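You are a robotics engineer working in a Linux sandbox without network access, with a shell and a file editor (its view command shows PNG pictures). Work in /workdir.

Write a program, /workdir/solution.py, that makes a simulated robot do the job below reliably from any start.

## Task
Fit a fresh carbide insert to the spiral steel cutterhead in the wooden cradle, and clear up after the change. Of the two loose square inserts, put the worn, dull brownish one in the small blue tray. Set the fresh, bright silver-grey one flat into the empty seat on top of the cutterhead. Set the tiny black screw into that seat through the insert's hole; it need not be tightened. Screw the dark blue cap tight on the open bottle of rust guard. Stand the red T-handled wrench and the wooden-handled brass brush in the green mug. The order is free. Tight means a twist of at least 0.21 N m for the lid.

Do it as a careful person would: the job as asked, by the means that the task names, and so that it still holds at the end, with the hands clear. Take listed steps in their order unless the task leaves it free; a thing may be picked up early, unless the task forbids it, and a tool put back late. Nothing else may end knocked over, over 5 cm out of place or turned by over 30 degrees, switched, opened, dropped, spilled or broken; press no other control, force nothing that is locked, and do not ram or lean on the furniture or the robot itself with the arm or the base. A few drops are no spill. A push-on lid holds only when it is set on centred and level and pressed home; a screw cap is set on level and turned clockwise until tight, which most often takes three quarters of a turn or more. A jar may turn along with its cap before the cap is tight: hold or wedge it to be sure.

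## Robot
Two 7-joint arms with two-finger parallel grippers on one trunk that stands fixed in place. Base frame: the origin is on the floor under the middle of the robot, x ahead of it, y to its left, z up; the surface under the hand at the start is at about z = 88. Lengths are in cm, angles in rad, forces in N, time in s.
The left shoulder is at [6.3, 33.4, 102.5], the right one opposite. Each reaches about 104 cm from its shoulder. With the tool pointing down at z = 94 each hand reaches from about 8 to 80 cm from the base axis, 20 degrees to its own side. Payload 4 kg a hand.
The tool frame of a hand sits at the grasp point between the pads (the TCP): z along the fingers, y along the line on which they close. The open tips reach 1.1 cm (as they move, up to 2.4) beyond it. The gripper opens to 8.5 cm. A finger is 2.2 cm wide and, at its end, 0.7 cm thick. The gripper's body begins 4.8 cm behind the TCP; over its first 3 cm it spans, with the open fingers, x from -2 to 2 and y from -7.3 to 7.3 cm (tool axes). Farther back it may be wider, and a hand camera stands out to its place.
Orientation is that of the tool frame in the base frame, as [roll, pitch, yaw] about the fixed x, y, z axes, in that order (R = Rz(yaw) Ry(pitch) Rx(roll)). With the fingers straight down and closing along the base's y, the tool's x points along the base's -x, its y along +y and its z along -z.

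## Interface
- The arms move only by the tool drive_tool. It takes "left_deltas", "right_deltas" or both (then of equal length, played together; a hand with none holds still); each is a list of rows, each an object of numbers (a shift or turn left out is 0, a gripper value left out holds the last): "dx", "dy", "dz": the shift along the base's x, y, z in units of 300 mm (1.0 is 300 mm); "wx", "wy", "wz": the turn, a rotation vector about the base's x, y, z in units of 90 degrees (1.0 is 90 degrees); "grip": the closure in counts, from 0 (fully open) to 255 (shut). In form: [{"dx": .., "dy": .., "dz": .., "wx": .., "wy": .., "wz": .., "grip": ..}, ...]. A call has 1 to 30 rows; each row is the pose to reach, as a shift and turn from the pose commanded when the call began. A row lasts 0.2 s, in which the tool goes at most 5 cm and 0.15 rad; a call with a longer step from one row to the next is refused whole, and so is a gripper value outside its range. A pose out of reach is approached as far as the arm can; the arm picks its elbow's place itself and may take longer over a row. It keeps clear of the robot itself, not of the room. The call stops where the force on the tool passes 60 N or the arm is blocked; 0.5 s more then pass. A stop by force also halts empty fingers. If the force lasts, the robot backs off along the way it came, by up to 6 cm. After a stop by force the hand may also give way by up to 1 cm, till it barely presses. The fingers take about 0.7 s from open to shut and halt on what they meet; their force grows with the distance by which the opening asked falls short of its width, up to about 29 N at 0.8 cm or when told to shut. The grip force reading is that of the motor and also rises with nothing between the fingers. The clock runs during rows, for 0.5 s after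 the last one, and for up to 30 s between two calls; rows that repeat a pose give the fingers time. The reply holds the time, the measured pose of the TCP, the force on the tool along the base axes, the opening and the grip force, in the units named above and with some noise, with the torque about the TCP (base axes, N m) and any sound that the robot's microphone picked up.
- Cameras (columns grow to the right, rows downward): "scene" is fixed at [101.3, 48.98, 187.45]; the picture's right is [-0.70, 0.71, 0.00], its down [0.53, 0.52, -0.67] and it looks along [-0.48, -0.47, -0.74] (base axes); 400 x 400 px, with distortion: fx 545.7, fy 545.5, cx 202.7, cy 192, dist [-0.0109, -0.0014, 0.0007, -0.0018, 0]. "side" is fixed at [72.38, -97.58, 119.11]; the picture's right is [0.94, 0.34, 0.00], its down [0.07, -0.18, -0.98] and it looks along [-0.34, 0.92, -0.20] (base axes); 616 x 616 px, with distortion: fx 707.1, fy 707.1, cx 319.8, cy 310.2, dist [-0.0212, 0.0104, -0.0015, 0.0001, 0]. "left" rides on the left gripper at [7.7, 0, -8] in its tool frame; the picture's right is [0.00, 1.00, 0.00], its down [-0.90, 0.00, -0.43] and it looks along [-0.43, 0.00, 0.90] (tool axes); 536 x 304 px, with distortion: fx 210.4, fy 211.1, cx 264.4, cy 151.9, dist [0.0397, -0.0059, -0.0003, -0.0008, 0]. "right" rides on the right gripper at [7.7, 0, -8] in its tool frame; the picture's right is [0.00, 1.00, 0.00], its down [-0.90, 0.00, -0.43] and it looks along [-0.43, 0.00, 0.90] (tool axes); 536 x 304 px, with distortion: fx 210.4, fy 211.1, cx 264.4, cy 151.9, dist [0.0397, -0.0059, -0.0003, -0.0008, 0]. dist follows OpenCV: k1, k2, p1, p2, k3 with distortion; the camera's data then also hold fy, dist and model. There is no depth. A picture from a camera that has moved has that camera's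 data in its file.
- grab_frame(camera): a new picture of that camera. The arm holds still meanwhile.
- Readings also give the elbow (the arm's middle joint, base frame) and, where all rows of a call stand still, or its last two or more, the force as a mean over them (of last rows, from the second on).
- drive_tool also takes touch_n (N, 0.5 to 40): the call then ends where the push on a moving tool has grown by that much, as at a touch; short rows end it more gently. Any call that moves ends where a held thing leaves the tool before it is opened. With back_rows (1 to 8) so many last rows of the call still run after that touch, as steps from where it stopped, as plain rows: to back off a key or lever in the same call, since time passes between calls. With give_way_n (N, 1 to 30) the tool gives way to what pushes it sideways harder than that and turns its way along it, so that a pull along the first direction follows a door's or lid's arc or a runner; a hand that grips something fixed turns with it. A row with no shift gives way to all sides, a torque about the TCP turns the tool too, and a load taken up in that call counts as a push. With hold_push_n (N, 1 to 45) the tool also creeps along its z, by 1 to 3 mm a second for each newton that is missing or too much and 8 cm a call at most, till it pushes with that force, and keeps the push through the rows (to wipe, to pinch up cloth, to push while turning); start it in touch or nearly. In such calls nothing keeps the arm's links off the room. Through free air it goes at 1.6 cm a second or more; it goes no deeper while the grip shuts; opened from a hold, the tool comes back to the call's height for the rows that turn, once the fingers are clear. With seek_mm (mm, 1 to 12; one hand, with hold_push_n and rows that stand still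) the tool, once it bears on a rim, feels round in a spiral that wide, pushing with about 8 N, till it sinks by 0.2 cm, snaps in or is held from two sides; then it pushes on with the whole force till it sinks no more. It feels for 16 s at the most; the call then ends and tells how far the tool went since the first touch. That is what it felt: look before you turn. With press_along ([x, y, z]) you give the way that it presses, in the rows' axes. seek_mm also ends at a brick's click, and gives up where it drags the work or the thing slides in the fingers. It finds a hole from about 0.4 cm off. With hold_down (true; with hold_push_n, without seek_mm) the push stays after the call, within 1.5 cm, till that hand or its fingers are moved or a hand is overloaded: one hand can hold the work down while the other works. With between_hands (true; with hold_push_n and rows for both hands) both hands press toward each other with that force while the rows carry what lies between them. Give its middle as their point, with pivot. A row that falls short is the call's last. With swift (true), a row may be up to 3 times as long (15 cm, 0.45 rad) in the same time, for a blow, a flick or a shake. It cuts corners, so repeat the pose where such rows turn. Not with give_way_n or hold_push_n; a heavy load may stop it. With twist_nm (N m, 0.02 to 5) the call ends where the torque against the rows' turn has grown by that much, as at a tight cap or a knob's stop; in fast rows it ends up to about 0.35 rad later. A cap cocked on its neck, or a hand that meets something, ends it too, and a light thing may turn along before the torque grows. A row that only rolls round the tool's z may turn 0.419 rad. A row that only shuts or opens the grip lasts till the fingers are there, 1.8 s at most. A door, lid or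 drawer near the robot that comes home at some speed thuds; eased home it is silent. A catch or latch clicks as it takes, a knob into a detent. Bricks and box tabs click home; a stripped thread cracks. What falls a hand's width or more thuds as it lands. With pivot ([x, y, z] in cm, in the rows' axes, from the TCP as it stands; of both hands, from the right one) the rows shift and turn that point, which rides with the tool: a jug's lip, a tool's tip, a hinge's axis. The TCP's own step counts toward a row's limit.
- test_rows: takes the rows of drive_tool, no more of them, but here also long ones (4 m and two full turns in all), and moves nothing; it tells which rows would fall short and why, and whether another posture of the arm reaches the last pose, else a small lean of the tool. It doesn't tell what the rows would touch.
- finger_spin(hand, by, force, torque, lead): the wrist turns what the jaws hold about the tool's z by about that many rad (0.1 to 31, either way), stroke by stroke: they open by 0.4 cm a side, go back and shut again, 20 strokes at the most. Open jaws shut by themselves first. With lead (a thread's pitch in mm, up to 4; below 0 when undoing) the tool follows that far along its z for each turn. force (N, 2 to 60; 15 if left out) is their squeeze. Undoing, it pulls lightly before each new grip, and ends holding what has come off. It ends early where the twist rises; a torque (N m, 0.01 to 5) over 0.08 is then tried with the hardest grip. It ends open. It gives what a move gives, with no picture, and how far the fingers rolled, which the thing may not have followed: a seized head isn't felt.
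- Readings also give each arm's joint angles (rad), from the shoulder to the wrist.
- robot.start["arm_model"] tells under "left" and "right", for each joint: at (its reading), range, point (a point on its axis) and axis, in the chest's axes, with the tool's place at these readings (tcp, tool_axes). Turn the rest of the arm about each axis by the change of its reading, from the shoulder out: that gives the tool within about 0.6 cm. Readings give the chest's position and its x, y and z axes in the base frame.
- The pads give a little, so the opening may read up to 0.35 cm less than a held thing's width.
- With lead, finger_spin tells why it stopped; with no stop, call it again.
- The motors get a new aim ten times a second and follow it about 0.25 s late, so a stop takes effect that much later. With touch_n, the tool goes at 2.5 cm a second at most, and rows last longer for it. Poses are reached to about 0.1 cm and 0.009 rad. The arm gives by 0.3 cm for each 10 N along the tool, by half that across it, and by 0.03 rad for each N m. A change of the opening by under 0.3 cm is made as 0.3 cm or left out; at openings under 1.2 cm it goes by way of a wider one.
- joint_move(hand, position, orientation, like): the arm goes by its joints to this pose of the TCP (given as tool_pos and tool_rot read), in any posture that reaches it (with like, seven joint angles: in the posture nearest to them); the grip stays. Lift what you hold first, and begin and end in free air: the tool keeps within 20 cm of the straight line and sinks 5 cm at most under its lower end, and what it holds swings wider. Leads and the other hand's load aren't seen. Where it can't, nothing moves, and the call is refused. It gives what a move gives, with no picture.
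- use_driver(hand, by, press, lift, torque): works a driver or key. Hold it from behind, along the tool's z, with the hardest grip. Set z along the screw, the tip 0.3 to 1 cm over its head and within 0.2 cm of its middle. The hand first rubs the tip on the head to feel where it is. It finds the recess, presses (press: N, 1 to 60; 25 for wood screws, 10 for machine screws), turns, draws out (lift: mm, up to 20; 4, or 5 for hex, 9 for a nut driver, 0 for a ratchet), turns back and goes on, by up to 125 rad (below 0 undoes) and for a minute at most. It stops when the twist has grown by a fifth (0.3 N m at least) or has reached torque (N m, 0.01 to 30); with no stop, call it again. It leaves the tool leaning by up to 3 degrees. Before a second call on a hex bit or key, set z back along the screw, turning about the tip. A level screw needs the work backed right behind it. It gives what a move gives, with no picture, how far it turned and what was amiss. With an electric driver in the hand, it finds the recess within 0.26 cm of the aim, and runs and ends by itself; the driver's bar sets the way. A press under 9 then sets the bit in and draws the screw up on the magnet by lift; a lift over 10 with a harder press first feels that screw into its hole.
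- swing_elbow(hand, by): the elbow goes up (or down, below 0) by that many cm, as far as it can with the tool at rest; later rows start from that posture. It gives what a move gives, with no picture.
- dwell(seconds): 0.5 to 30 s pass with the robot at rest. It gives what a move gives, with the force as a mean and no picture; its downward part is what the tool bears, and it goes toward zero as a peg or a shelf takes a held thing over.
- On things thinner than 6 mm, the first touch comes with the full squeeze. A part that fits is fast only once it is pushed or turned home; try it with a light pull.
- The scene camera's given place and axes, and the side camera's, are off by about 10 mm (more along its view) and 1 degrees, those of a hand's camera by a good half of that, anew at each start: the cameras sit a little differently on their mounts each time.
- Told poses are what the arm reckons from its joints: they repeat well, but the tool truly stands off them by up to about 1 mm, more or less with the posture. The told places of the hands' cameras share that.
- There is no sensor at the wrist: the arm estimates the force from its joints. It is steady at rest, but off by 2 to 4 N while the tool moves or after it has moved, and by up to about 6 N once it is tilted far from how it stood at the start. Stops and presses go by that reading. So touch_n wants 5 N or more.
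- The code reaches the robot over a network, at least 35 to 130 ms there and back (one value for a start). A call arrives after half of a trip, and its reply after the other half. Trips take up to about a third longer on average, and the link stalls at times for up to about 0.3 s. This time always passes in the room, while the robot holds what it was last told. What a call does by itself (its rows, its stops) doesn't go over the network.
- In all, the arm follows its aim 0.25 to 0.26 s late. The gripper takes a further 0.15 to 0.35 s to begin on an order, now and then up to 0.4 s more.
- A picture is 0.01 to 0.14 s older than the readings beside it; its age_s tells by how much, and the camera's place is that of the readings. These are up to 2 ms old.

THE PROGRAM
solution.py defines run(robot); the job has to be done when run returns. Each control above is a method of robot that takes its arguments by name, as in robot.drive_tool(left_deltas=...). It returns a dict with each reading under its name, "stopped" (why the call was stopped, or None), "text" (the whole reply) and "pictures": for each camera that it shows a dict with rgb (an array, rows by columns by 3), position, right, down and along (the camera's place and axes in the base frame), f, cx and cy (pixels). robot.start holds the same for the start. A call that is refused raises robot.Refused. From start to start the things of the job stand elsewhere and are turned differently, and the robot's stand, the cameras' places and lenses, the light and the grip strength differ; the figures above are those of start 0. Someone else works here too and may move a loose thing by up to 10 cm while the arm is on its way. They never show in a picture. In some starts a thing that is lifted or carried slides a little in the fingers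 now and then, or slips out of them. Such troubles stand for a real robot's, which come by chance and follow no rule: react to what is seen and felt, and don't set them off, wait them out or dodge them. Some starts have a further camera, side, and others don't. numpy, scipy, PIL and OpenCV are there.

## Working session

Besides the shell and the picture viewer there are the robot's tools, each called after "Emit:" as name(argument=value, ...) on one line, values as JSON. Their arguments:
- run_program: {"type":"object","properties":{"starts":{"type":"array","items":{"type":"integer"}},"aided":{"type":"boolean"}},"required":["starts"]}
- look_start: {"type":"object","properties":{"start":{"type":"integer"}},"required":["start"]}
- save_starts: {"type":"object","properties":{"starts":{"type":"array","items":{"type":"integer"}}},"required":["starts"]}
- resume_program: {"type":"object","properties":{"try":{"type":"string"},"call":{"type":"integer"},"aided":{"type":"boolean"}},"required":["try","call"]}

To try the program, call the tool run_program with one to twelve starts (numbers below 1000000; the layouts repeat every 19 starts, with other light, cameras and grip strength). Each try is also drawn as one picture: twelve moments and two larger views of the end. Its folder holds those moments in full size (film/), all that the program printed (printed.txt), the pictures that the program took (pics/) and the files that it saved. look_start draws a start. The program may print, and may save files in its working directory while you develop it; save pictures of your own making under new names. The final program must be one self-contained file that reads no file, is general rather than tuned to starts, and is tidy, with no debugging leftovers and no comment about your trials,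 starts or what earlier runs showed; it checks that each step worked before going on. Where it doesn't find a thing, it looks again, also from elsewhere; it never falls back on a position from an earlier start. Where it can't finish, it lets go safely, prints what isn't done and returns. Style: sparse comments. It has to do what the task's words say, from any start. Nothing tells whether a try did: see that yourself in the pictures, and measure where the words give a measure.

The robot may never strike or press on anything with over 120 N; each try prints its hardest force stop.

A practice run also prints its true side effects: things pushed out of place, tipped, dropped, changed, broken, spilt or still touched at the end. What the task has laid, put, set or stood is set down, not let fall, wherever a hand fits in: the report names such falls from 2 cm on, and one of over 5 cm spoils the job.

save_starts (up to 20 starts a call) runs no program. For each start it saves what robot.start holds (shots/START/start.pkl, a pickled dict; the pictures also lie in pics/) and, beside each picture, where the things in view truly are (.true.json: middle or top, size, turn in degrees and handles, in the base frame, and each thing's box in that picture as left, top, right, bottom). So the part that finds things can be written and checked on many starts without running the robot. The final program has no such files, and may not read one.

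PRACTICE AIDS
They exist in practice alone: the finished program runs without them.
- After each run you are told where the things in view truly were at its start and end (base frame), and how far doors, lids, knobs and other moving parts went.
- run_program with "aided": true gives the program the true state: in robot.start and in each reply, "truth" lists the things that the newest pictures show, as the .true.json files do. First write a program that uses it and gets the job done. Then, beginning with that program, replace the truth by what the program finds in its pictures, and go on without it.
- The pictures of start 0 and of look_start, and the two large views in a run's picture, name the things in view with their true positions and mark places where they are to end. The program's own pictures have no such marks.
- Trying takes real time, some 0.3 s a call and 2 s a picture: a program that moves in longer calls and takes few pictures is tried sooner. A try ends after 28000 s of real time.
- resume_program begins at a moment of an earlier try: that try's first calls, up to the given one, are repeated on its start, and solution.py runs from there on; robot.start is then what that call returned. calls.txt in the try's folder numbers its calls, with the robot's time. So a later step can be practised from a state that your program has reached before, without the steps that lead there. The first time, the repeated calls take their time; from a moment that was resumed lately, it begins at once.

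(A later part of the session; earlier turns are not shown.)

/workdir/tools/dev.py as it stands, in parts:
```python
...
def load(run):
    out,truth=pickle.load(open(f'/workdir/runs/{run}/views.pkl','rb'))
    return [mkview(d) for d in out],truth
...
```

```bash
cd /workdir && cat tools/dev.py tools/cal.py tools/fing.py tools/sh.py tools/ls.py tools/build.sh tools/lg.sh tools/base.py; cat src/z_exp.py
```

```text
import sys,pickle,glob,os,time
import numpy as np,cv2
np.set_printoptions(precision=3,suppress=True,linewidth=220)
for f in sorted(glob.glob('/workdir/src/[a-w]_*.py')):
    exec(compile(open(f).read(),f,'exec'))
def mkview(d):
    v=View.__new__(View); v.__dict__.update(d)
    if isinstance(v.rgb,bytes): v.rgb=cv2.imdecode(np.frombuffer(v.rgb,np.uint8),1)
    return v
def load(run):
    out,truth=pickle.load(open(f'/workdir/runs/{run}/views.pkl','rb'))
    return [mkview(d) for d in out],truth
def save(name,ims,cols=None,rgb=True):
    if not isinstance(ims,list): ims=[ims]
    ims=[np.dstack([i]*3) if i.ndim==2 else i for i in ims]
    ims=[np.clip(i,0,255).astype(np.uint8) for i in ims]
    cols=cols or len(ims)
    H=max(i.shape[0] for i in ims);W=max(i.shape[1] for i in ims)
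    ims=[cv2.copyMakeBorder(i,0,H-i.shape[0],0,W-i.shape[1],0) for i in ims]
    while len(ims)%cols: ims.append(np.zeros_like(ims[0]))
    o=np.vstack([np.hstack(ims[i:i+cols]) for i in range(0,len(ims),cols)])
    cv2.imwrite(f'/workdir/view/{name}.png',o[:,:,::-1] if rgb else o)
def zoom(i,s): return cv2.resize(i,None,fx=s,fy=s,interpolation=cv2.INTER_CUBIC)
def label(i,t,y=12):
    i=np.ascontiguousarray(i); cv2.putText(i,str(t),(2,y),0,0.42,(255,255,0),1); return i
from dev import *
def remount(v,m):
    p,R=v.tool; v.position=p+R@m[0]; v.axes=R@m[1]
def mount_of(v):
    p,R=v.tool; return R.T@(v.position-p),R.T@v.axes
def hand_mask(v):
    # pixels covered by the gripper, generous
    m=np.full(v.rgb.shape[:2],255,np.uint8)
    h=v.opening/2
    p,R=v.tool
    for s in (1,-1):
        for box in ([(-1.6,1.7),(h-0.6,h+1.9),(-3,2.2 if h>3.5 else 3.1)],[(-2.3,2.6),(0,h+3.8),(-7,-1.8)]):
            P=np.array([[x,s*y,z] for x in box[0] for y in box[1] for z in box[2]])
            cv2.fillConvexPoly(m,cv2.convexHull(np.clip(v.project(P@R.T+p),-2000,2000).astype(np.int32)),0)
    return m
def ortho(v,x0,x1,y0,y1,res,z,img=None):
    X,Y=np.meshgrid(np.arange(x0,x1,res),np.arange(y0,y1,res),indexing='ij')
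    uv=v.project(np.dstack([X,Y,np.full_like(X,z)])).astype(np.float32)
    return cv2.remap(v.rgb if img is None else img,uv[...,0],uv[...,1],cv2.INTER_CUBIC),cv2.remap(hand_mask(v),uv[...,0],uv[...,1],cv2.INTER_NEAREST)
def ties(vs,z,reach):
    res=0.15;x0,y0=18,-70
    O=[]
    for v in vs:
        g=np.log(cv2.cvtColor(v.rgb,cv2.COLOR_RGB2GRAY).astype(np.float32)+10)
        o,m=ortho(v,x0,95,y0,70,res,z,g)
        o=cv2.GaussianBlur(o,(0,0),0.9)-cv2.GaussianBlur(o,(0,0),4)
        O.append((o,cv2.erode(m,np.ones((41,41),np.uint8))))
    T=[];h=12
    for i in range(len(vs)):
        o,m=O[i]
        oc=np.clip(o,-0.03,0.03)
        pts=cv2.goodFeaturesToTrack(oc,250,0.01,14,mask=m,blockSize=13)
        if pts is None: continue
        for j in range(i+1,len(vs)):
            o2,m2=O[j]
            for c,r in pts[:,0].astype(int):
                if not m2[r,c] or min(r,c,o.shape[0]-r-1,o.shape[1]-c-1)<h+reach: continue
                t=o[r-h:r+h+1,c-h:c+h+1]
                s=cv2.matchTemplate(o2[r-h-reach:r+h+reach+1,c-h-reach:c+h+reach+1],t,cv2.TM_CCOEFF_NORMED)
                _,best,_,(a,b)=cv2.minMaxLoc(s)
                if best<0.55 or min(a,b)<1 or max(a,b)>2*reach-1: continue
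                n=s[b-1:b+2,a-1:a+2]
                g=np.array([n[2,1]-n[0,1],n[1,2]-n[1,0]])/2
                cr=(n[2,2]+n[0,0]-n[0,2]-n[2,0])/4
                H=-np.array([[n[2,1]+n[0,1]-2*n[1,1],cr],[cr,n[1,2]+n[1,0]-2*n[1,1]]])
                if np.linalg.eigvalsh(H)[0]<0.01: continue
                d=np.array([b-reach,a-reach])+np.linalg.solve(H,g)
                A=np.array([x0+r*res,y0+c*res,z]);B=A+np.r_[d*res,0]
                T.append((i,j,vs[i].project(A),vs[j].project(B),np.linalg.cholesky(H/0.15).T,t.std()))
    return T
def solve(vs,T,m0,z,scale,fixt=None):
    I=np.array([t[0] for t in T]);J=np.array([t[1] for t in T])
    W=np.array([t[4] for t in T])
    ra=np.array([vs[t[0]].rays(t[2])@vs[t[0]].axes for t in T]); rb=np.array([vs[t[1]].rays(t[3])@vs[t[1]].axes for t in T])
    P=np.array([v.tool[0] for v in vs]);Rs=np.array([v.tool[1] for v in vs])
    def mk(x): return (m0[0]+x[:3] if fixt is None else fixt(m0[1]@turn(x[3:6]))),m0[1]@turn(x[3:6])
    def hit(k,r,m,z):
        c=P[k]+Rs[k]@m[0]; d=np.einsum('nij,nj->ni',Rs[k],r@m[1].T)
        return c+d*((z-c[:,2])/d[:,2])[:,None]
    def f(x):
        m=mk(x); d=(hit(I,ra,m,z+x[6])-hit(J,rb,m,z+x[6]))[:,:2]
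        return np.r_[np.einsum('nij,nj->ni',W,d).ravel(),x[:3]*0.01]
    x=np.zeros(7)
    for sc in scale:
        x=least_squares(f,x,loss='cauchy',f_scale=sc,x_scale=[1,1,1,.03,.03,.03,1]).x
    r=f(x)[:-3].reshape(-1,2)
    return mk(x),z+x[6],np.linalg.norm(r,axis=1)
def calibrate(vs):
    m0=mount_of(vs[0]);m=m0;z=88.
    for reach,scale in ((14,(0.5,0.15,0.05)),(4,(0.05,0.025))):
        T=ties(vs,z,reach)
        m,z,r=solve(vs,T,m,z,scale)
        for v in vs: remount(v,m)
    return m,z,r,m0,T
if __name__=='__main__':
    out={}
    for s in range(6):
        vs,tr=load(f'005_start{s}')
        for side in ('left','right'):
            V=[v for v in vs if v.side==side and v.tag[0]=='s']
            t=time.time()
            m,z,r,m0,T=calibrate(V)
            print(s,side,m[0],m[0]-m0[0],np.degrees(turn_vector(m0[1].T@m[1])),round(z,3),len(r),(r<0.05).sum(),np.median(r).round(3),round(time.time()-t,1))
            out[s,side]=m,z
    pickle.dump(out,open('cal0.pkl','wb'))
from cal import *
def samp(img,uv):
    uv=np.asarray(uv,np.float32); sh=uv.shape[:-1]
    from scipy.ndimage import map_coordinates
    return map_coordinates(img,[uv[...,1].ravel(),uv[...,0].ravel()],order=1,mode='nearest').reshape(sh)
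PAR=dict(tip=1.08,half=4.265,back=-1.1,e3=0.0,e4=0.11,e5=0.74,front=1.1,L=3.75,r=0.5)
def model(P,w=8.53):
    h=w/2+P['half']-4.265; tip=P['tip']+math.sqrt(5.75**2-(w/2-0.57)**2)-4.4
    pts=[];dirs=[];kind=[]
    # dir: step toward the brighter side, and tangent
    for s in (1,-1):
        def add(k,a,b,n,d):
            a,b=np.array(a,float),np.array(b,float)
            for f in np.linspace(0,1,n):
                pts.append((a+(b-a)*f)*[1,s,1]);dirs.append((np.array(d)*[1,s,1],unit(b-a)*[1,s,1]));kind.append(k)
        add(1,(P['back'],h,tip-0.9),(P['back'],h,tip-3.3),30,(0,-1,0))
        add(2,(-0.4,h,tip),(0.4,h,tip),8,(0,-1,0))
        cx,cz=1.1-P['r']+P['r']*0.83+P['e3']*0.83,tip-P['r']+P['r']*0.56+P['e3']*0.56
        add(3,(cx,h+0.15,cz),(cx,h+0.6,cz),6,(1,0,0))
        add(4,(P['front'],h+P['e4'],tip-0.8),(P['front'],h+P['e4'],tip-3.5),20,(0,1,0))
        add(5,(P['front'],h+P['e5'],tip-1.5),(P['front'],h+P['e5'],tip-3.5),15,(0,-1,0))
    d=np.array(dirs)
    return np.array(pts),d[:,0],d[:,1],np.array(kind)
def normals(v,X,D,Tn):
    uv=v.project(X);t=v.project(X+0.01*Tn)-uv;n=np.c_[t[:,1],-t[:,0]];n/=np.linalg.norm(n,axis=1)[:,None]
    return uv,n*np.sign(((v.project(X+0.01*D)-uv)*n).sum(1))[:,None]
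def edges(g,uv,n,reach):
    s=np.arange(-reach-2,reach+2.01,0.25)
    pr=samp(g,uv[:,None]+s[None,:,None]*n[:,None])
    from scipy.ndimage import gaussian_filter1d
    d=gaussian_filter1d(pr,2.5,axis=1,order=1)*4
    k=d[:,8:-8].argmax(1)+8;i=np.arange(len(k))
    a,b,c=d[i,k-1],d[i,k],d[i,k+1]
    off=s[k]+0.25*np.clip(0.5*(a-c)/np.minimum(a-2*b+c,-1e-9),-1,1)
    return uv+off[:,None]*n,b
def toolview(v,m):
    w=View.__new__(View);w.__dict__.update(v.__dict__);w.position,w.axes=m;return w
def fit(v,g,m0,P,use=(1,2,3,4,5),fixR=False):
    X,D,Tn,kind=model(P)
    w=toolview(v,m0)
    uv,n=normals(w,X,D,Tn)
    gs=cv2.GaussianBlur(g,(0,0),2);gx,gy=cv2.Sobel(gs,-1,1,0),cv2.Sobel(gs,-1,0,1)
    k=kind<=3
    a=np.arange(-1.6,1.61,0.16);G=np.stack(np.meshgrid(a,a,a),-1).reshape(-1,3)
    U=w.project(X[k][::2][None]-G[:,None]); N=n[k][::2]; wt=np.where(kind[k][::2]==3,4,1)
    sc=((samp(gx,U)*N[:,0]+samp(gy,U)*N[:,1])*wt).sum(1)
    m=(m0[0]+G[sc.argmax()],m0[1])
    k=np.isin(kind,use)
    for reach in (3,2,1.5):
        uv,n=normals(toolview(v,m),X,D,Tn)
        e,st=edges(g,uv,n,reach)
        ok=(uv[:,1]<300)&(st>2)
        def f(x):
            return np.r_[((toolview(v,(m[0]+x[:3],m[1]@turn(x[3:]))).project(X)-e)*n).sum(1)[ok&k],x[3:]*(1e4 if fixR else 1)]
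        x=least_squares(f,np.zeros(6),loss='cauchy',f_scale=0.3,x_scale=[1,1,1,.1,.1,.1]).x
        m=(m[0]+x[:3],m[1]@turn(x[3:]))
    r=((toolview(v,m).project(X)-e)*n).sum(1)
    return m,(e,n,ok,kind,r,st)
if __name__=='__main__':
    cal=pickle.load(open('cal0.pkl','rb'));ims=[];data={}
    for s in range(6):
        vs,tr=load(f'005_start{s}')
        for side in ('left','right'):
            V=[v for v in vs if v.side==side and v.tag[0]=='s']
            g=np.mean([cv2.cvtColor(v.rgb,cv2.COLOR_RGB2GRAY) for v in V],0).astype(np.float32)
            m0=mount_of(V[0])
            m,(e,n,ok,kind,r,st)=fit(V[0],g,m0,PAR)
            c=cal[s,side][0]
            print(s,side,m[0]-c[0],np.degrees(turn_vector(c[1].T@m[1])),[ '%.2f/%.2f'%(r[ok&(kind==k)].mean(),r[ok&(kind==k)].std()) for k in range(1,6)])
            data[s,side]=(m,e,n,ok)
            im=zoom(np.dstack([255*(g/255)**.6]*3)[170:,100:440],4).astype(np.uint8)
            for u in toolview(V[0],m).project(model(PAR)[0]): cv2.circle(im,tuple(np.round((u-[100,170]+0.5)*4-0.5).astype(int)),1,(255,0,0),-1)
            ims.append(im)
    save('a',ims[:3],1)
    pickle.dump(data,open('fing0.pkl','wb'))
from dev import *
V,T=load(sys.argv[1]); idx=[int(a) for a in sys.argv[3:]]
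save('a',[label(V[i].rgb.copy(),f'{i} {V[i].side} {V[i].tag}') for i in idx],int(sys.argv[2]))
from dev import *
V,T=load(sys.argv[1])
for v in V: print(v.index,v.side,v.tag,v.calls[:3],v.held,v.tool[0],round(v.opening,2))
#!/bin/bash
# build.sh [overlay files...]
cd /workdir; cat src/[a-w]_*.py "$@" > solution.py; python3 -m py_compile solution.py && wc -l solution.py
#!/bin/bash
# lg.sh RUN : short logs
for d in /workdir/runs/$1*; do echo "## $(basename $d)"; grep -E "${2:-TROUBLE|moved|result|REFUSED|route merit|Error|left the tool|finger_spin|relay|search|reach|^end|passed|blocked}" $d/log.txt | sed "s/'centre': //; s/'foot_top_z'/z/; s/'//g" | cut -c1-${3:-170}; done
import numpy as np, cv2, pickle, time
from scipy.spatial.transform import Rotation as Rot
def Rz(a): return Rot.from_euler('z',a).as_matrix()
def Ry(a): return Rot.from_euler('y',a).as_matrix()
def Rx(a): return Rot.from_euler('x',a).as_matrix()
DOWN=np.diag([-1.,1,-1])
class B:
    def __init__(s,robot):
        s.r=robot; s.last=robot.start; s.n=0
    def pose(s,h):
        return np.array(s.last[h+'_tool_pos'],float), Rot.from_euler('xyz',s.last[h+'_tool_rot']).as_matrix()
    def move(s,h,p=None,R=None,grip=None,step=4.5,hold=0,**kw):
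        p0,R0=s.pose(h)
        p=p0 if p is None else np.array(p,float); R=R0 if R is None else R
        w=Rot.from_matrix(R@R0.T).as_rotvec(); d=p-p0
        n=max(1,int(np.ceil(max(np.linalg.norm(d)/step,np.linalg.norm(w)/0.14))))
        if n>30:
            s.move(h,p0+d/2,Rot.from_rotvec(w/2).as_matrix()@R0,grip,step,**kw); return s.move(h,p,R,grip,step,hold,**kw)
        rows=[]
        for i in list(range(1,n+1))+[n]*hold:
            f=i/n
            row=dict(zip(['dx','dy','dz','wx','wy','wz'],map(float,np.r_[d*f/30,w*f/(np.pi/2)])))
            if grip is not None: row['grip']=grip
            rows.append(row)
        t=time.time()
        s.last=s.r.drive_tool(**{h+'_deltas':rows},**kw)
        print('move',h,np.round(p,2),'->',s.last[h+'_tool_pos'],s.last[h+'_tool_rot'],'F',s.last[h+'_ft_force'],'op',s.last[h+'_opening'],s.last[h+'_finger_force'],'t',s.last['time_s'],s.last['stopped'],s.last[h+'_joint angles'],[l for l in s.last['text'].split('\n') if not l.startswith(('left_','right_','chest','time_s'))])
        return s.last
    def grip(s,h,g):
        s.last=s.r.drive_tool(**{h+'_deltas':[{'grip':g}]})
        print('grip',h,g,s.last[h+'_opening'],s.last[h+'_finger_force'],s.last[h+'_tool_pos'],s.last[h+'_ft_force'],s.last['time_s'],s.last['stopped'])
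    def snap(s,c,name):
        r=s.r.grab_frame(camera=c)
        pickle.dump({k:v for k,v in r.items()},open(f'{name}.pkl','wb'))
        cv2.imwrite(f'{name}.png',r['pictures'][c]['rgb'][:,:,::-1])
        return r
def resumed(robot):
    start=dict(robot.start)
    start['pictures']={s:robot.grab_frame(camera=s)['pictures'][s] for s in ('left','right')}
    r=robot.dwell(seconds=0.5); start.update({k:v for k,v in r.items() if k!='pictures'})
    class W:
        Refused=robot.Refused
        def __getattr__(s,k): return getattr(robot,k)
    w=W(); w.start=start
    j=Job(w); j.call('grab_frame',camera='scene')
    for a in j.arms: a.look()
    j.digest(None); return j
def _run(robot):
    j=resumed(robot); DEV['cur']='wrench'
    a,b=j.arms; m=j.spots['mug'].p
    def show(tag):
        DEV['tag']=tag; b.look(); t=DEV['truth']['star wrench']; f=true_frame('wrench'); out=unit(at_height(f[1][:,0],0)); h=f[0]+11*f[1][:,0]
        log(tag,tell('wrench'),'tip',float((f[0]-m)@out),f[0][2],'handle',float((h-m)@out),h[2],a.pose[0],a.read('ft_force'))
    show('start')
    out=unit(at_height(true_frame('wrench')[1][:,0],0)); side=np.cross(UP,out)
    def fr(lean,rad,z=88.85):
        d=UP*math.cos(lean)+out*math.sin(lean); return at_height(m+out*rad,z),np.array([d,side,np.cross(d,side)]).T
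    g0=compose(invert(true_frame('wrench')),a.pose)
    for lean,rad,force in ((27,-1.8,6),(27,-1.8,14),(24,-1.2,6),(24,-1.2,14),(21,-0.6,16),(26,-2.3,10),(25,-2.8,10)):
        log('--- variant',lean,rad,force)
        grip=compose(invert(true_frame('wrench')),a.pose)
        goal=compose(fr(math.radians(lean),rad),grip)
        a.line(raised(goal,1.2),2); show('above')
        a.feel(-UP*2.5,force=force); show('touch')
        a.grip(0.9,3); j.call('dwell',seconds=4); show('open')
        a.grip(1.4,3)
        p=compose(true_frame('wrench'),g0)
        a.line(p,0.5); a.grip(0); a.line(raised(p,1.2),0.5); show('regripped')
```

```bash
cd /workdir && python tools/ls.py 025_start13 | head -90; python -c "
import pickle
v,t=pickle.load(open('runs/025_start13/views.pkl','rb'))
for k,x in v[0]['truth'].items(): print(k,x)
"; df -h . | tail -1; du -sh runs
```

```text
0 left start ['sweep_bench', 'survey', 'work'] None [ 36.06  51.68 110.45] 8.5
1 left start ['sweep_bench', 'survey', 'work'] None [ 60.03  41.57 110.53] 8.5
2 left start ['sweep_bench', 'survey', 'work'] None [ 35.92  29.65 110.47] 8.5
3 left start ['sweep_bench', 'survey', 'work'] None [ 62.05  19.61 110.48] 2.27
4 left start ['sweep_bench', 'survey', 'work'] None [ 35.99   7.68 110.46] 2.27
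5 left start ['sweep_bench', 'survey', 'work'] None [ 60.07  -0.43 110.5 ] 2.27
6 right start ['sweep_bench', 'survey', 'work'] None [ 35.97 -51.57 110.55] 8.5
7 right start ['sweep_bench', 'survey', 'work'] None [ 60.01 -41.61 110.46] 8.5
8 right start ['sweep_bench', 'survey', 'work'] None [ 35.96 -29.66 110.6 ] 8.5
9 right start ['sweep_bench', 'survey', 'work'] None [ 61.99 -19.6  110.51] 2.27
10 right start ['sweep_bench', 'survey', 'work'] None [ 35.87  -7.62 110.53] 2.27
11 right start ['sweep_bench', 'survey', 'work'] None [ 60.07   0.43 110.55] 2.27
12 right sight cap ['sight', 'approach', 'g'] None [ 30.03 -25.04  95.86] 4.55
13 right sight cap ['sight', 'approach', 'g'] None [ 29.99 -25.    92.38] 4.55
14 right hand cap ['in_hand', 'check_load', 'take'] cap [ 30.04 -24.97  93.34] 2.9
15 right sight bottle ['sight', 'hover', 'close_bottle'] cap [ 26.95 -35.39 113.31] 2.9
16 right sight bottle ['sight', 'steady_bottle', 'g'] cap [ 26.97 -35.41 113.29] 2.9
17 right sight bottle ['sight', 'close_bottle', 'g'] cap [ 26.97 -35.41 113.3 ] 2.9
18 right sight bottle ['sight', 'close_bottle', 'g'] cap [ 26.9  -35.37 109.82] 2.9
19 right hand cap ['in_hand', 'check_load', 'close_bottle'] cap [ 26.9  -35.37 109.82] 2.9
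20 right confirm cap ['confirm', 'close_bottle', 'g'] None [ 26.87 -35.36 111.72] 5.04
21 right sight worn ['sight', 'approach', 'g'] None [31.63 -6.3  95.85] 2.31
22 right sight worn ['sight', 'approach', 'g'] None [31.57 -6.26 92.4 ] 2.31
23 right hand worn ['in_hand', 'check_load', 'take'] worn [31.63 -6.35 93.16] 1.47
24 right sight tray ['sight', 'hover', 'discard_worn'] worn [ 71.21 -30.96  94.67] 1.47
25 right hand worn ['in_hand', 'check_load', 'discard_worn'] worn [ 71.21 -30.96  94.67] 1.47
26 right confirm worn ['confirm', 'discard_worn', 'g'] None [ 71.17 -30.95  94.63] 2.24
27 left sight fresh ['sight', 'approach', 'g'] None [ 29.08 -11.7   95.87] 2.27
28 left sight fresh ['sight', 'approach', 'g'] None [ 29.13 -11.72  92.37] 2.27
29 left hand fresh ['in_hand', 'check_load', 'take'] fresh [ 29.13 -11.63  93.1 ] 1.47
30 left sight seat ['sight', 'hover', 'fill_seat'] fresh [ 52.9    7.09 101.28] 1.47
31 left hand fresh ['in_hand', 'check_load', 'fill_seat'] fresh [ 48.22   8.47 101.41] 1.47
32 left sight seat ['sight', 'fill_seat', 'g'] fresh [52.89  7.01 99.43] 1.47
33 left hand fresh ['in_hand', 'check_load', 'fill_seat'] fresh [52.89  7.01 99.43] 1.47
34 left confirm fresh ['confirm', 'fill_seat', 'g'] None [ 52.98   6.97 100.8 ] 1.89
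35 left confirm fresh ['confirm', 'fill_seat', 'g'] None [ 48.48   7.05 100.01] 1.89
36 left sight screw ['sight', 'approach', 'g'] None [41.41 11.06 95.88] 1.89
37 left sight screw ['sight', 'approach', 'g'] None [41.33 10.98 92.36] 1.89
38 left hand screw ['in_hand', 'check_load', 'take'] screw [41.39 10.91 93.31] 0.94
39 left sight seat ['sight', 'hover', 'fill_seat'] screw [ 52.98   7.04 101.42] 0.94
40 left hand screw ['in_hand', 'check_load', 'fill_seat'] screw [ 48.11   8.59 101.25] 0.94
41 left sight seat ['sight', 'fill_seat', 'g'] screw [53.01  6.95 99.42] 0.94
42 left hand screw ['in_hand', 'check_load', 'fill_seat'] screw [53.01  6.95 99.42] 0.94
43 left confirm screw ['confirm', 'fill_seat', 'g'] None [ 53.04   6.98 100.8 ] 1.5
44 right sight wrench ['sight', 'approach', 'g'] None [77.56 -8.58 95.4 ] 3.57
45 right sight wrench ['sight', 'approach', 'g'] None [78.14 -8.62 92.25] 3.57
46 right hand wrench ['in_hand', 'check_load', 'take'] wrench [79.35 -8.54 93.63] 1.78
47 left sight wrench ['sight', 'approach', 'g'] None [ 58.04 -14.38  95.68] 2.03
48 left sight wrench ['sight', 'approach', 'g'] None [ 58.6  -14.32  92.32] 2.03
49 left hand wrench ['in_hand', 'check_load', 'take'] wrench [ 59.87 -14.6   93.83] 0.56
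50 left hand wrench ['in_hand', 'check_load', 'stand'] wrench [ 59.87 -14.6   93.83] 0.56
51 left hand wrench ['in_hand', 'check_load', 'go'] wrench [ 60.79  -7.63 102.37] 0.0
52 right search wrench ['search', 'find', 'approach'] None [ 29.64 -57.43 121.99] 3.57
53 left search wrench ['search', 'find', 'approach'] None [ 57.85  -7.41 106.4 ] 2.27
54 left sight wrench ['sight', 'approach', 'g'] None [ 62.69 -14.54  95.63] 1.99
55 left sight wrench ['sight', 'approach', 'g'] None [ 63.31 -14.6   92.36] 1.99
56 left hand wrench ['in_hand', 'check_load', 'take'] wrench [ 64.59 -14.55  93.82] 0.56
57 left hand wrench ['in_hand', 'check_load', 'stand'] wrench [ 64.59 -14.55  93.82] 0.56
58 right sight mug ['sight', 'stand', 'g'] None [ 26.54  17.09 110.97] 3.57
59 left hand wrench ['in_hand', 'check_load', 'stand'] wrench [ 33.18  27.41 109.63] 0.56
60 left confirm wrench ['confirm', 'stand', 'g'] None [ 34.05  30.68 104.27] 1.4
61 right confirm wrench ['confirm', 'stand', 'g'] None [ 26.63  17.04 110.95] 3.57
62 left mug wrench ['in_mug', 'confirm', 'stand'] None [ 34.89  31.23 110.26] 1.4
63 left sight brush ['sight', 'approach', 'g'] None [60.92 14.33 95.73] 2.27
64 left sight brush ['sight', 'approach', 'g'] None [60.81 13.69 92.5 ] 2.27
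65 left hand brush ['in_hand', 'check_load', 'take'] brush [60.49 12.5  93.79] 1.19
66 left hand brush ['in_hand', 'check_load', 'stand'] brush [60.49 12.5  93.79] 1.19
67 right sight mug ['sight', 'stand', 'g'] None [ 26.47  24.59 114.72] 3.6
68 left hand brush ['in_hand', 'check_load', 'stand'] brush [ 31.74  31.64 116.53] 1.19
69 left confirm brush ['confirm', 'stand', 'g'] None [ 29.13  36.59 108.7 ] 4.48
70 right confirm brush ['confirm', 'stand', 'g'] None [ 26.5   24.57 114.72] 3.6
71 right mug brush ['in_mug', 'confirm', 'stand'] None [ 26.18  24.44 116.61] 3.6
worn carbide insert {'name': 'worn carbide insert', 'centre': [31.6, -6.3, 88.1], 'size': [1.5, 1.5, 0.2], 'yaw': 89.0, 'tilt': 0, 'foot_top_z': [88.0, 88.2]}
insert tray {'name': 'insert tray', 'centre': [71.2, -30.9, 88.8], 'size': [8.5, 6.0, 1.6], 'yaw': -45.0, 'tilt': 0, 'foot_top_z': [88.0, 89.6]}
carbide insert {'name': 'carbide insert', 'centre': [29.1, -11.7, 88.1], 'size': [1.5, 1.5, 0.2], 'yaw': 82.0, 'tilt': 0, 'foot_top_z': [88.0, 88.2]}
top insert seat_top {'name': 'top insert seat', 'top': [52.9, 7.0, 95.2], 'size': [1.7, 1.7], 'yaw': -108.0}
insert screw {'name': 'insert screw', 'centre': [41.4, 11.0, 88.4], 'size': [1.0, 1.0, 0.8], 'yaw': -79.0, 'tilt': 0, 'foot_top_z': [88.0, 88.8]}
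rust guard bottle {'name': 'rust guard bottle', 'centre': [27.0, -35.4, 96.1], 'size': [5.8, 5.8, 16.3], 'yaw': -160.0, 'tilt': 0, 'foot_top_z': [88.0, 104.3]}
star wrench {'name': 'star wrench', 'centre': [83.0, -13.6, 88.9], 'size': [8.0, 12.0, 2.0], 'yaw': 180.0, 'tilt': 1, 'foot_top_z': [87.8, 90.0]}
mug_top {'name': 'mug', 'top': [33.3, 28.5, 88.7], 'size': [5.1, 5.1], 'yaw': 17.0}
brass brush {'name': 'brass brush', 'centre': [61.1, 6.9, 88.9], 'size': [20.0, 1.8, 2.6], 'yaw': -87.0, 'tilt': 90, 'foot_top_z': [88.0, 89.8]}
lid {'name': 'lid', 'centre': [30.0, -25.0, 88.8], 'size': [3.0, 3.0, 1.6], 'yaw': -90.0, 'tilt': 0, 'foot_top_z': [88.0, 89.6]}
helical cutterhead {'name': 'helical cutterhead', 'centre': [52.9, 8.0, 92.3], 'size': [25.0, 6.6, 6.5], 'yaw': -90.0, 'tilt': 0, 'foot_top_z': [89.1, 95.6]}
mug {'name': 'mug', 'centre': [35.0, 29.0, 92.7], 'size': [11.6, 7.8, 9.5], 'yaw': 17.0, 'tilt': 0, 'foot_top_z': [88.0, 97.5], 'handles': [[40.1, 30.6, 93.5]]}
cutterhead cradle {'name': 'cutterhead cradle', 'centre': [52.9, 7.0, 90.3], 'size': [28.0, 8.4, 4.6], 'yaw': -90.0, 'tilt': 0, 'foot_top_z': [88.0, 92.6]}
polishing block {'name': 'polishing block', 'centre': [53.4, -26.0, 89.6], 'size': [7.0, 5.0, 3.2], 'yaw': -5.0, 'tilt': 0, 'foot_top_z': [88.0, 91.2]}
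waterstone {'name': 'waterstone', 'centre': [52.4, 36.0, 89.8], 'size': [22.0, 8.0, 3.6], 'yaw': -90.0, 'tilt': 0, 'foot_top_z': [88.0, 91.6]}
walnut panel {'name': 'walnut panel', 'centre': [55.9, -39.0, 88.9], 'size': [14.0, 12.0, 1.8], 'yaw': -90.0, 'tilt': 0, 'foot_top_z': [88.0, 89.8]}
bench dog23,4 {'name': 'bench dog', 'centre': [68.4, 11.9, 89.1], 'size': [2.5, 2.5, 6.4], 'yaw': -10.0, 'tilt': 86, 'foot_top_z': [87.7, 90.6]}
sanding block {'name': 'sanding block', 'centre': [53.4, -55.0, 89.5], 'size': [11.0, 6.2, 3.0], 'yaw': -5.0, 'tilt': 0, 'foot_top_z': [88.0, 91.0]}
wax tin lid {'name': 'wax tin lid', 'centre': [45.4, -65.0, 91.6], 'size': [8.8, 8.7, 1.0], 'yaw': -90.0, 'tilt': 0, 'foot_top_z': [91.1, 92.1]}
bench chisel20,12 {'name': 'bench chisel', 'centre': [60.9, 35.4, 89.1], 'size': [3.1, 25.0, 3.1], 'yaw': 180.0, 'tilt': 4, 'foot_top_z': [86.7, 91.5]}
beech blank {'name': 'beech blank', 'centre': [32.4, -63.0, 90.0], 'size': [12.0, 6.0, 4.0], 'yaw': -85.0, 'tilt': 0, 'foot_top_z': [88.0, 92.0]}
wax tin {'name': 'wax tin', 'centre': [45.4, -65.0, 89.9], 'size': [8.9, 8.9, 3.8], 'yaw': -90.0, 'tilt': 0, 'foot_top_z': [88.0, 91.8]}
pine board {'name': 'pine board', 'centre': [41.5, 74.0, 89.4], 'size': [9.0, 30.0, 2.8], 'yaw': -90.0, 'tilt': 0, 'foot_top_z': [88.0, 90.8]}
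low-angle block plane {'name': 'low-angle block plane', 'centre': [58.4, 63.5, 90.6], 'size': [5.0, 16.0, 5.2], 'yaw': -86.0, 'tilt': 0, 'foot_top_z': [88.0, 93.2]}
/dev/vda        252G  2.6G   79G   4% /
1.2G	runs
```

```bash
cd /workdir && python tools/sh.py 025_start13 3 0 1 2 3 4 5 6 7 8 9 10 11
```

```text
(no output)
```

View /workdir/view/a.png

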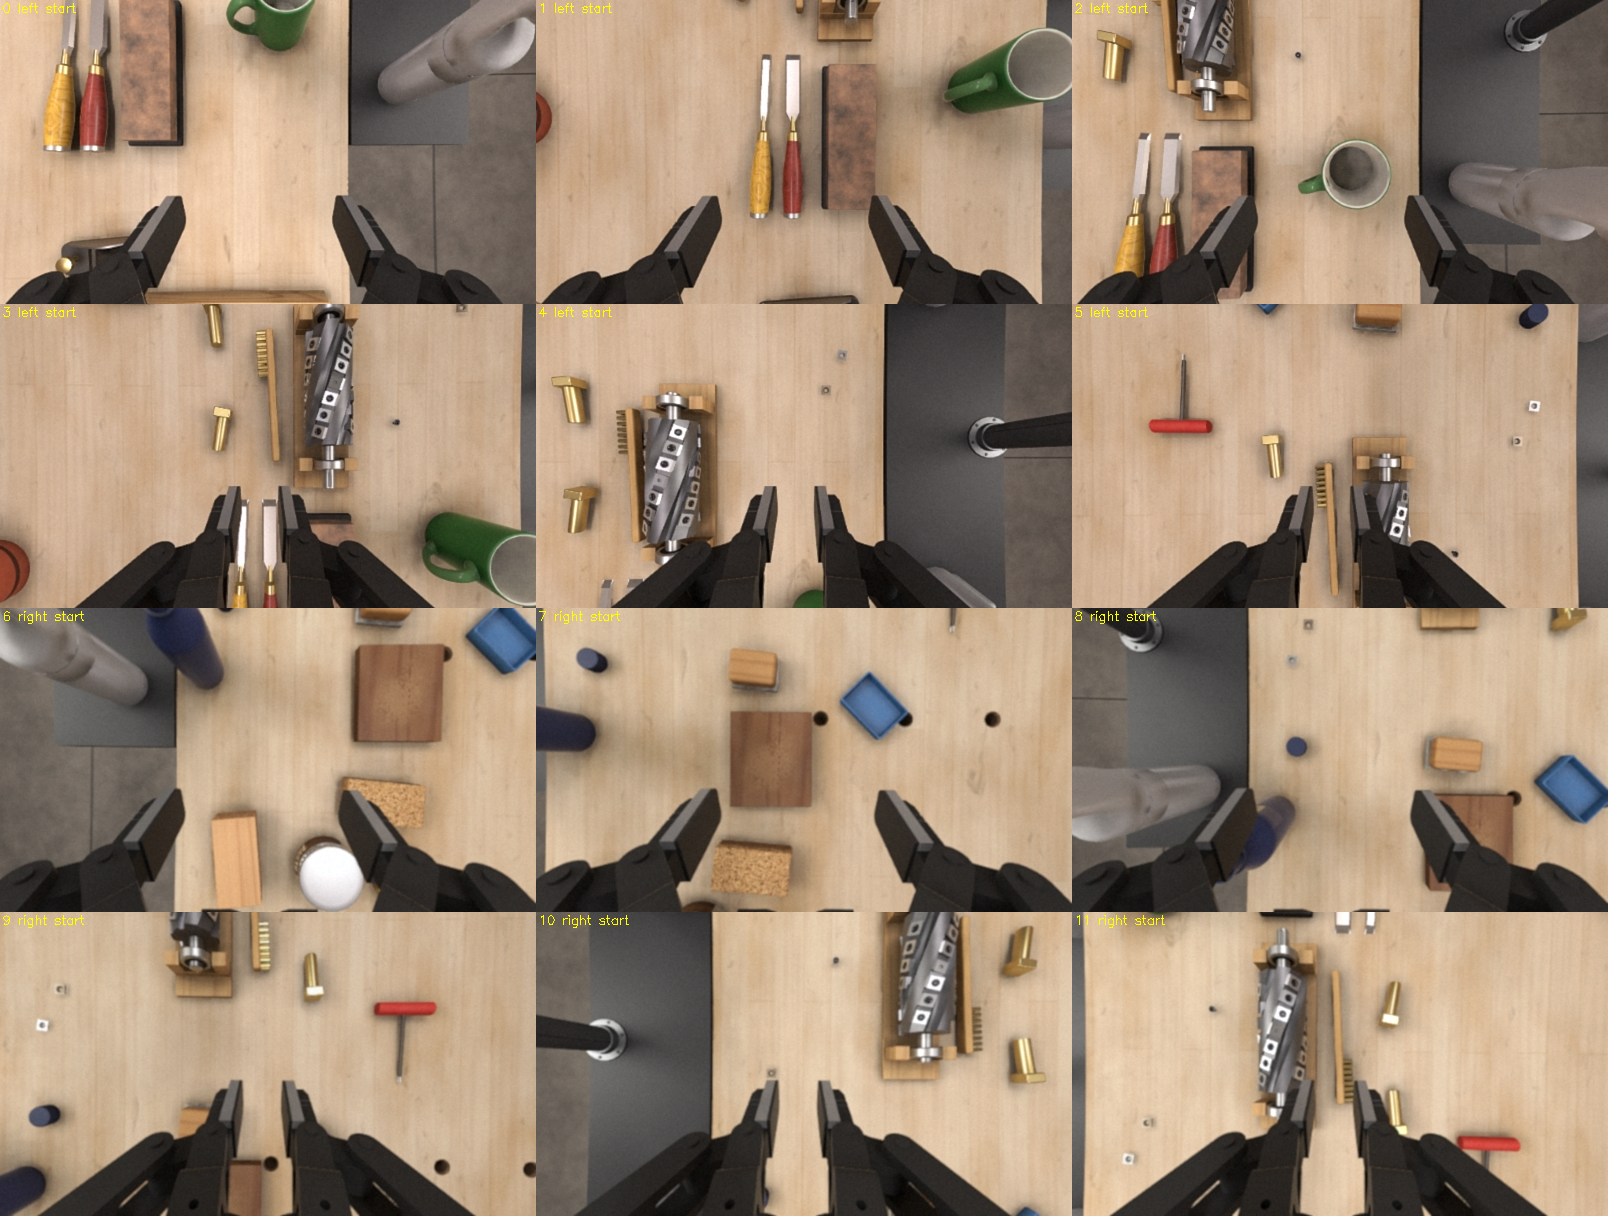

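```bash
cd /workdir && python tools/sh.py 025_start13 3 12 13 14 15 17 18 20 21 22 23 24 26 27 28 29
```

```text
(no output)
```

View /workdir/view/a.png

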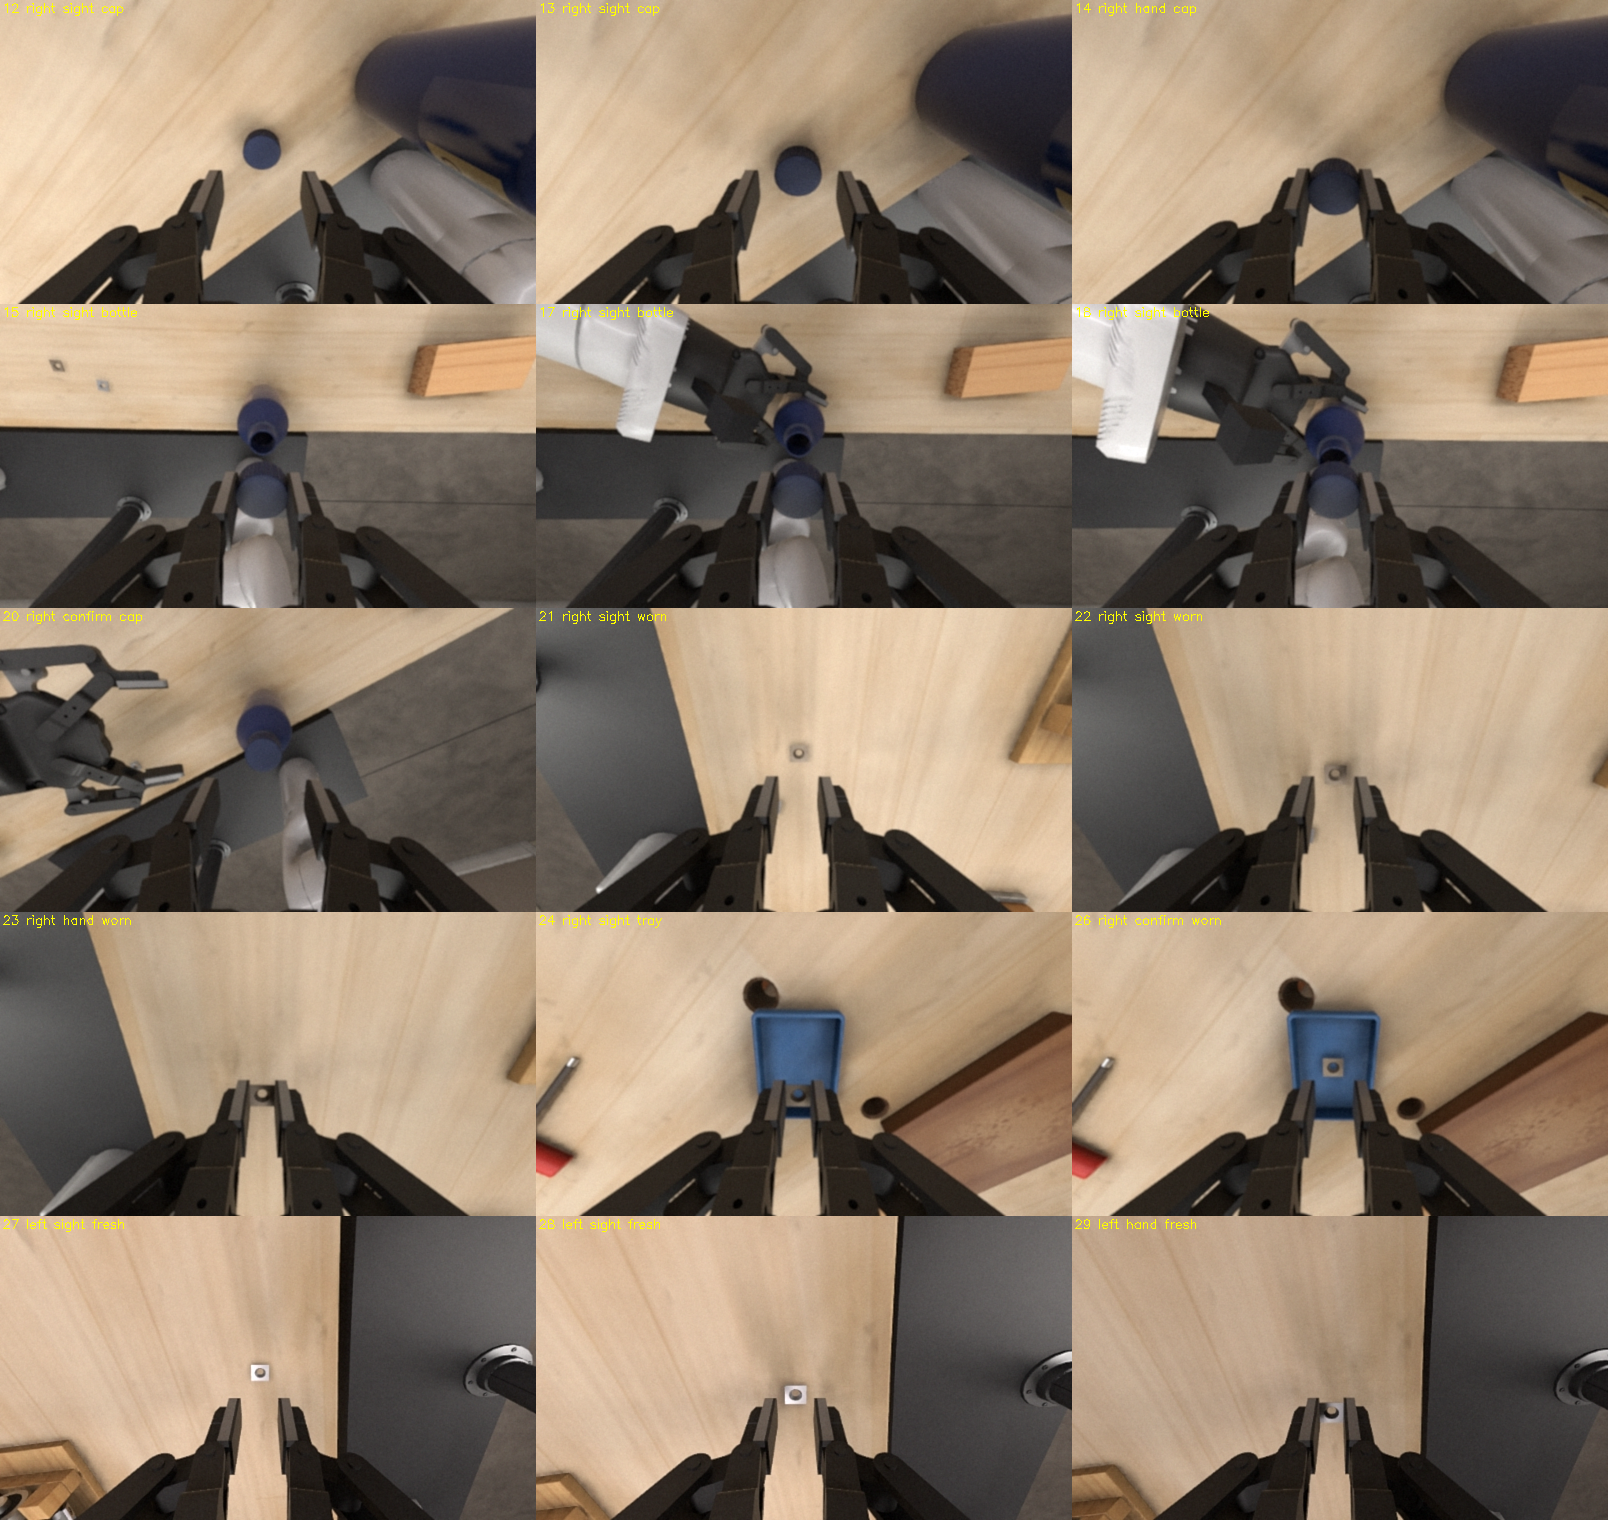

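```bash
cd /workdir && python tools/sh.py 025_start13 3 30 31 32 34 35 37 38 41 43 44 46 49 58 59 61 62 64 65 67 70 71
```

```text
(no output)
```

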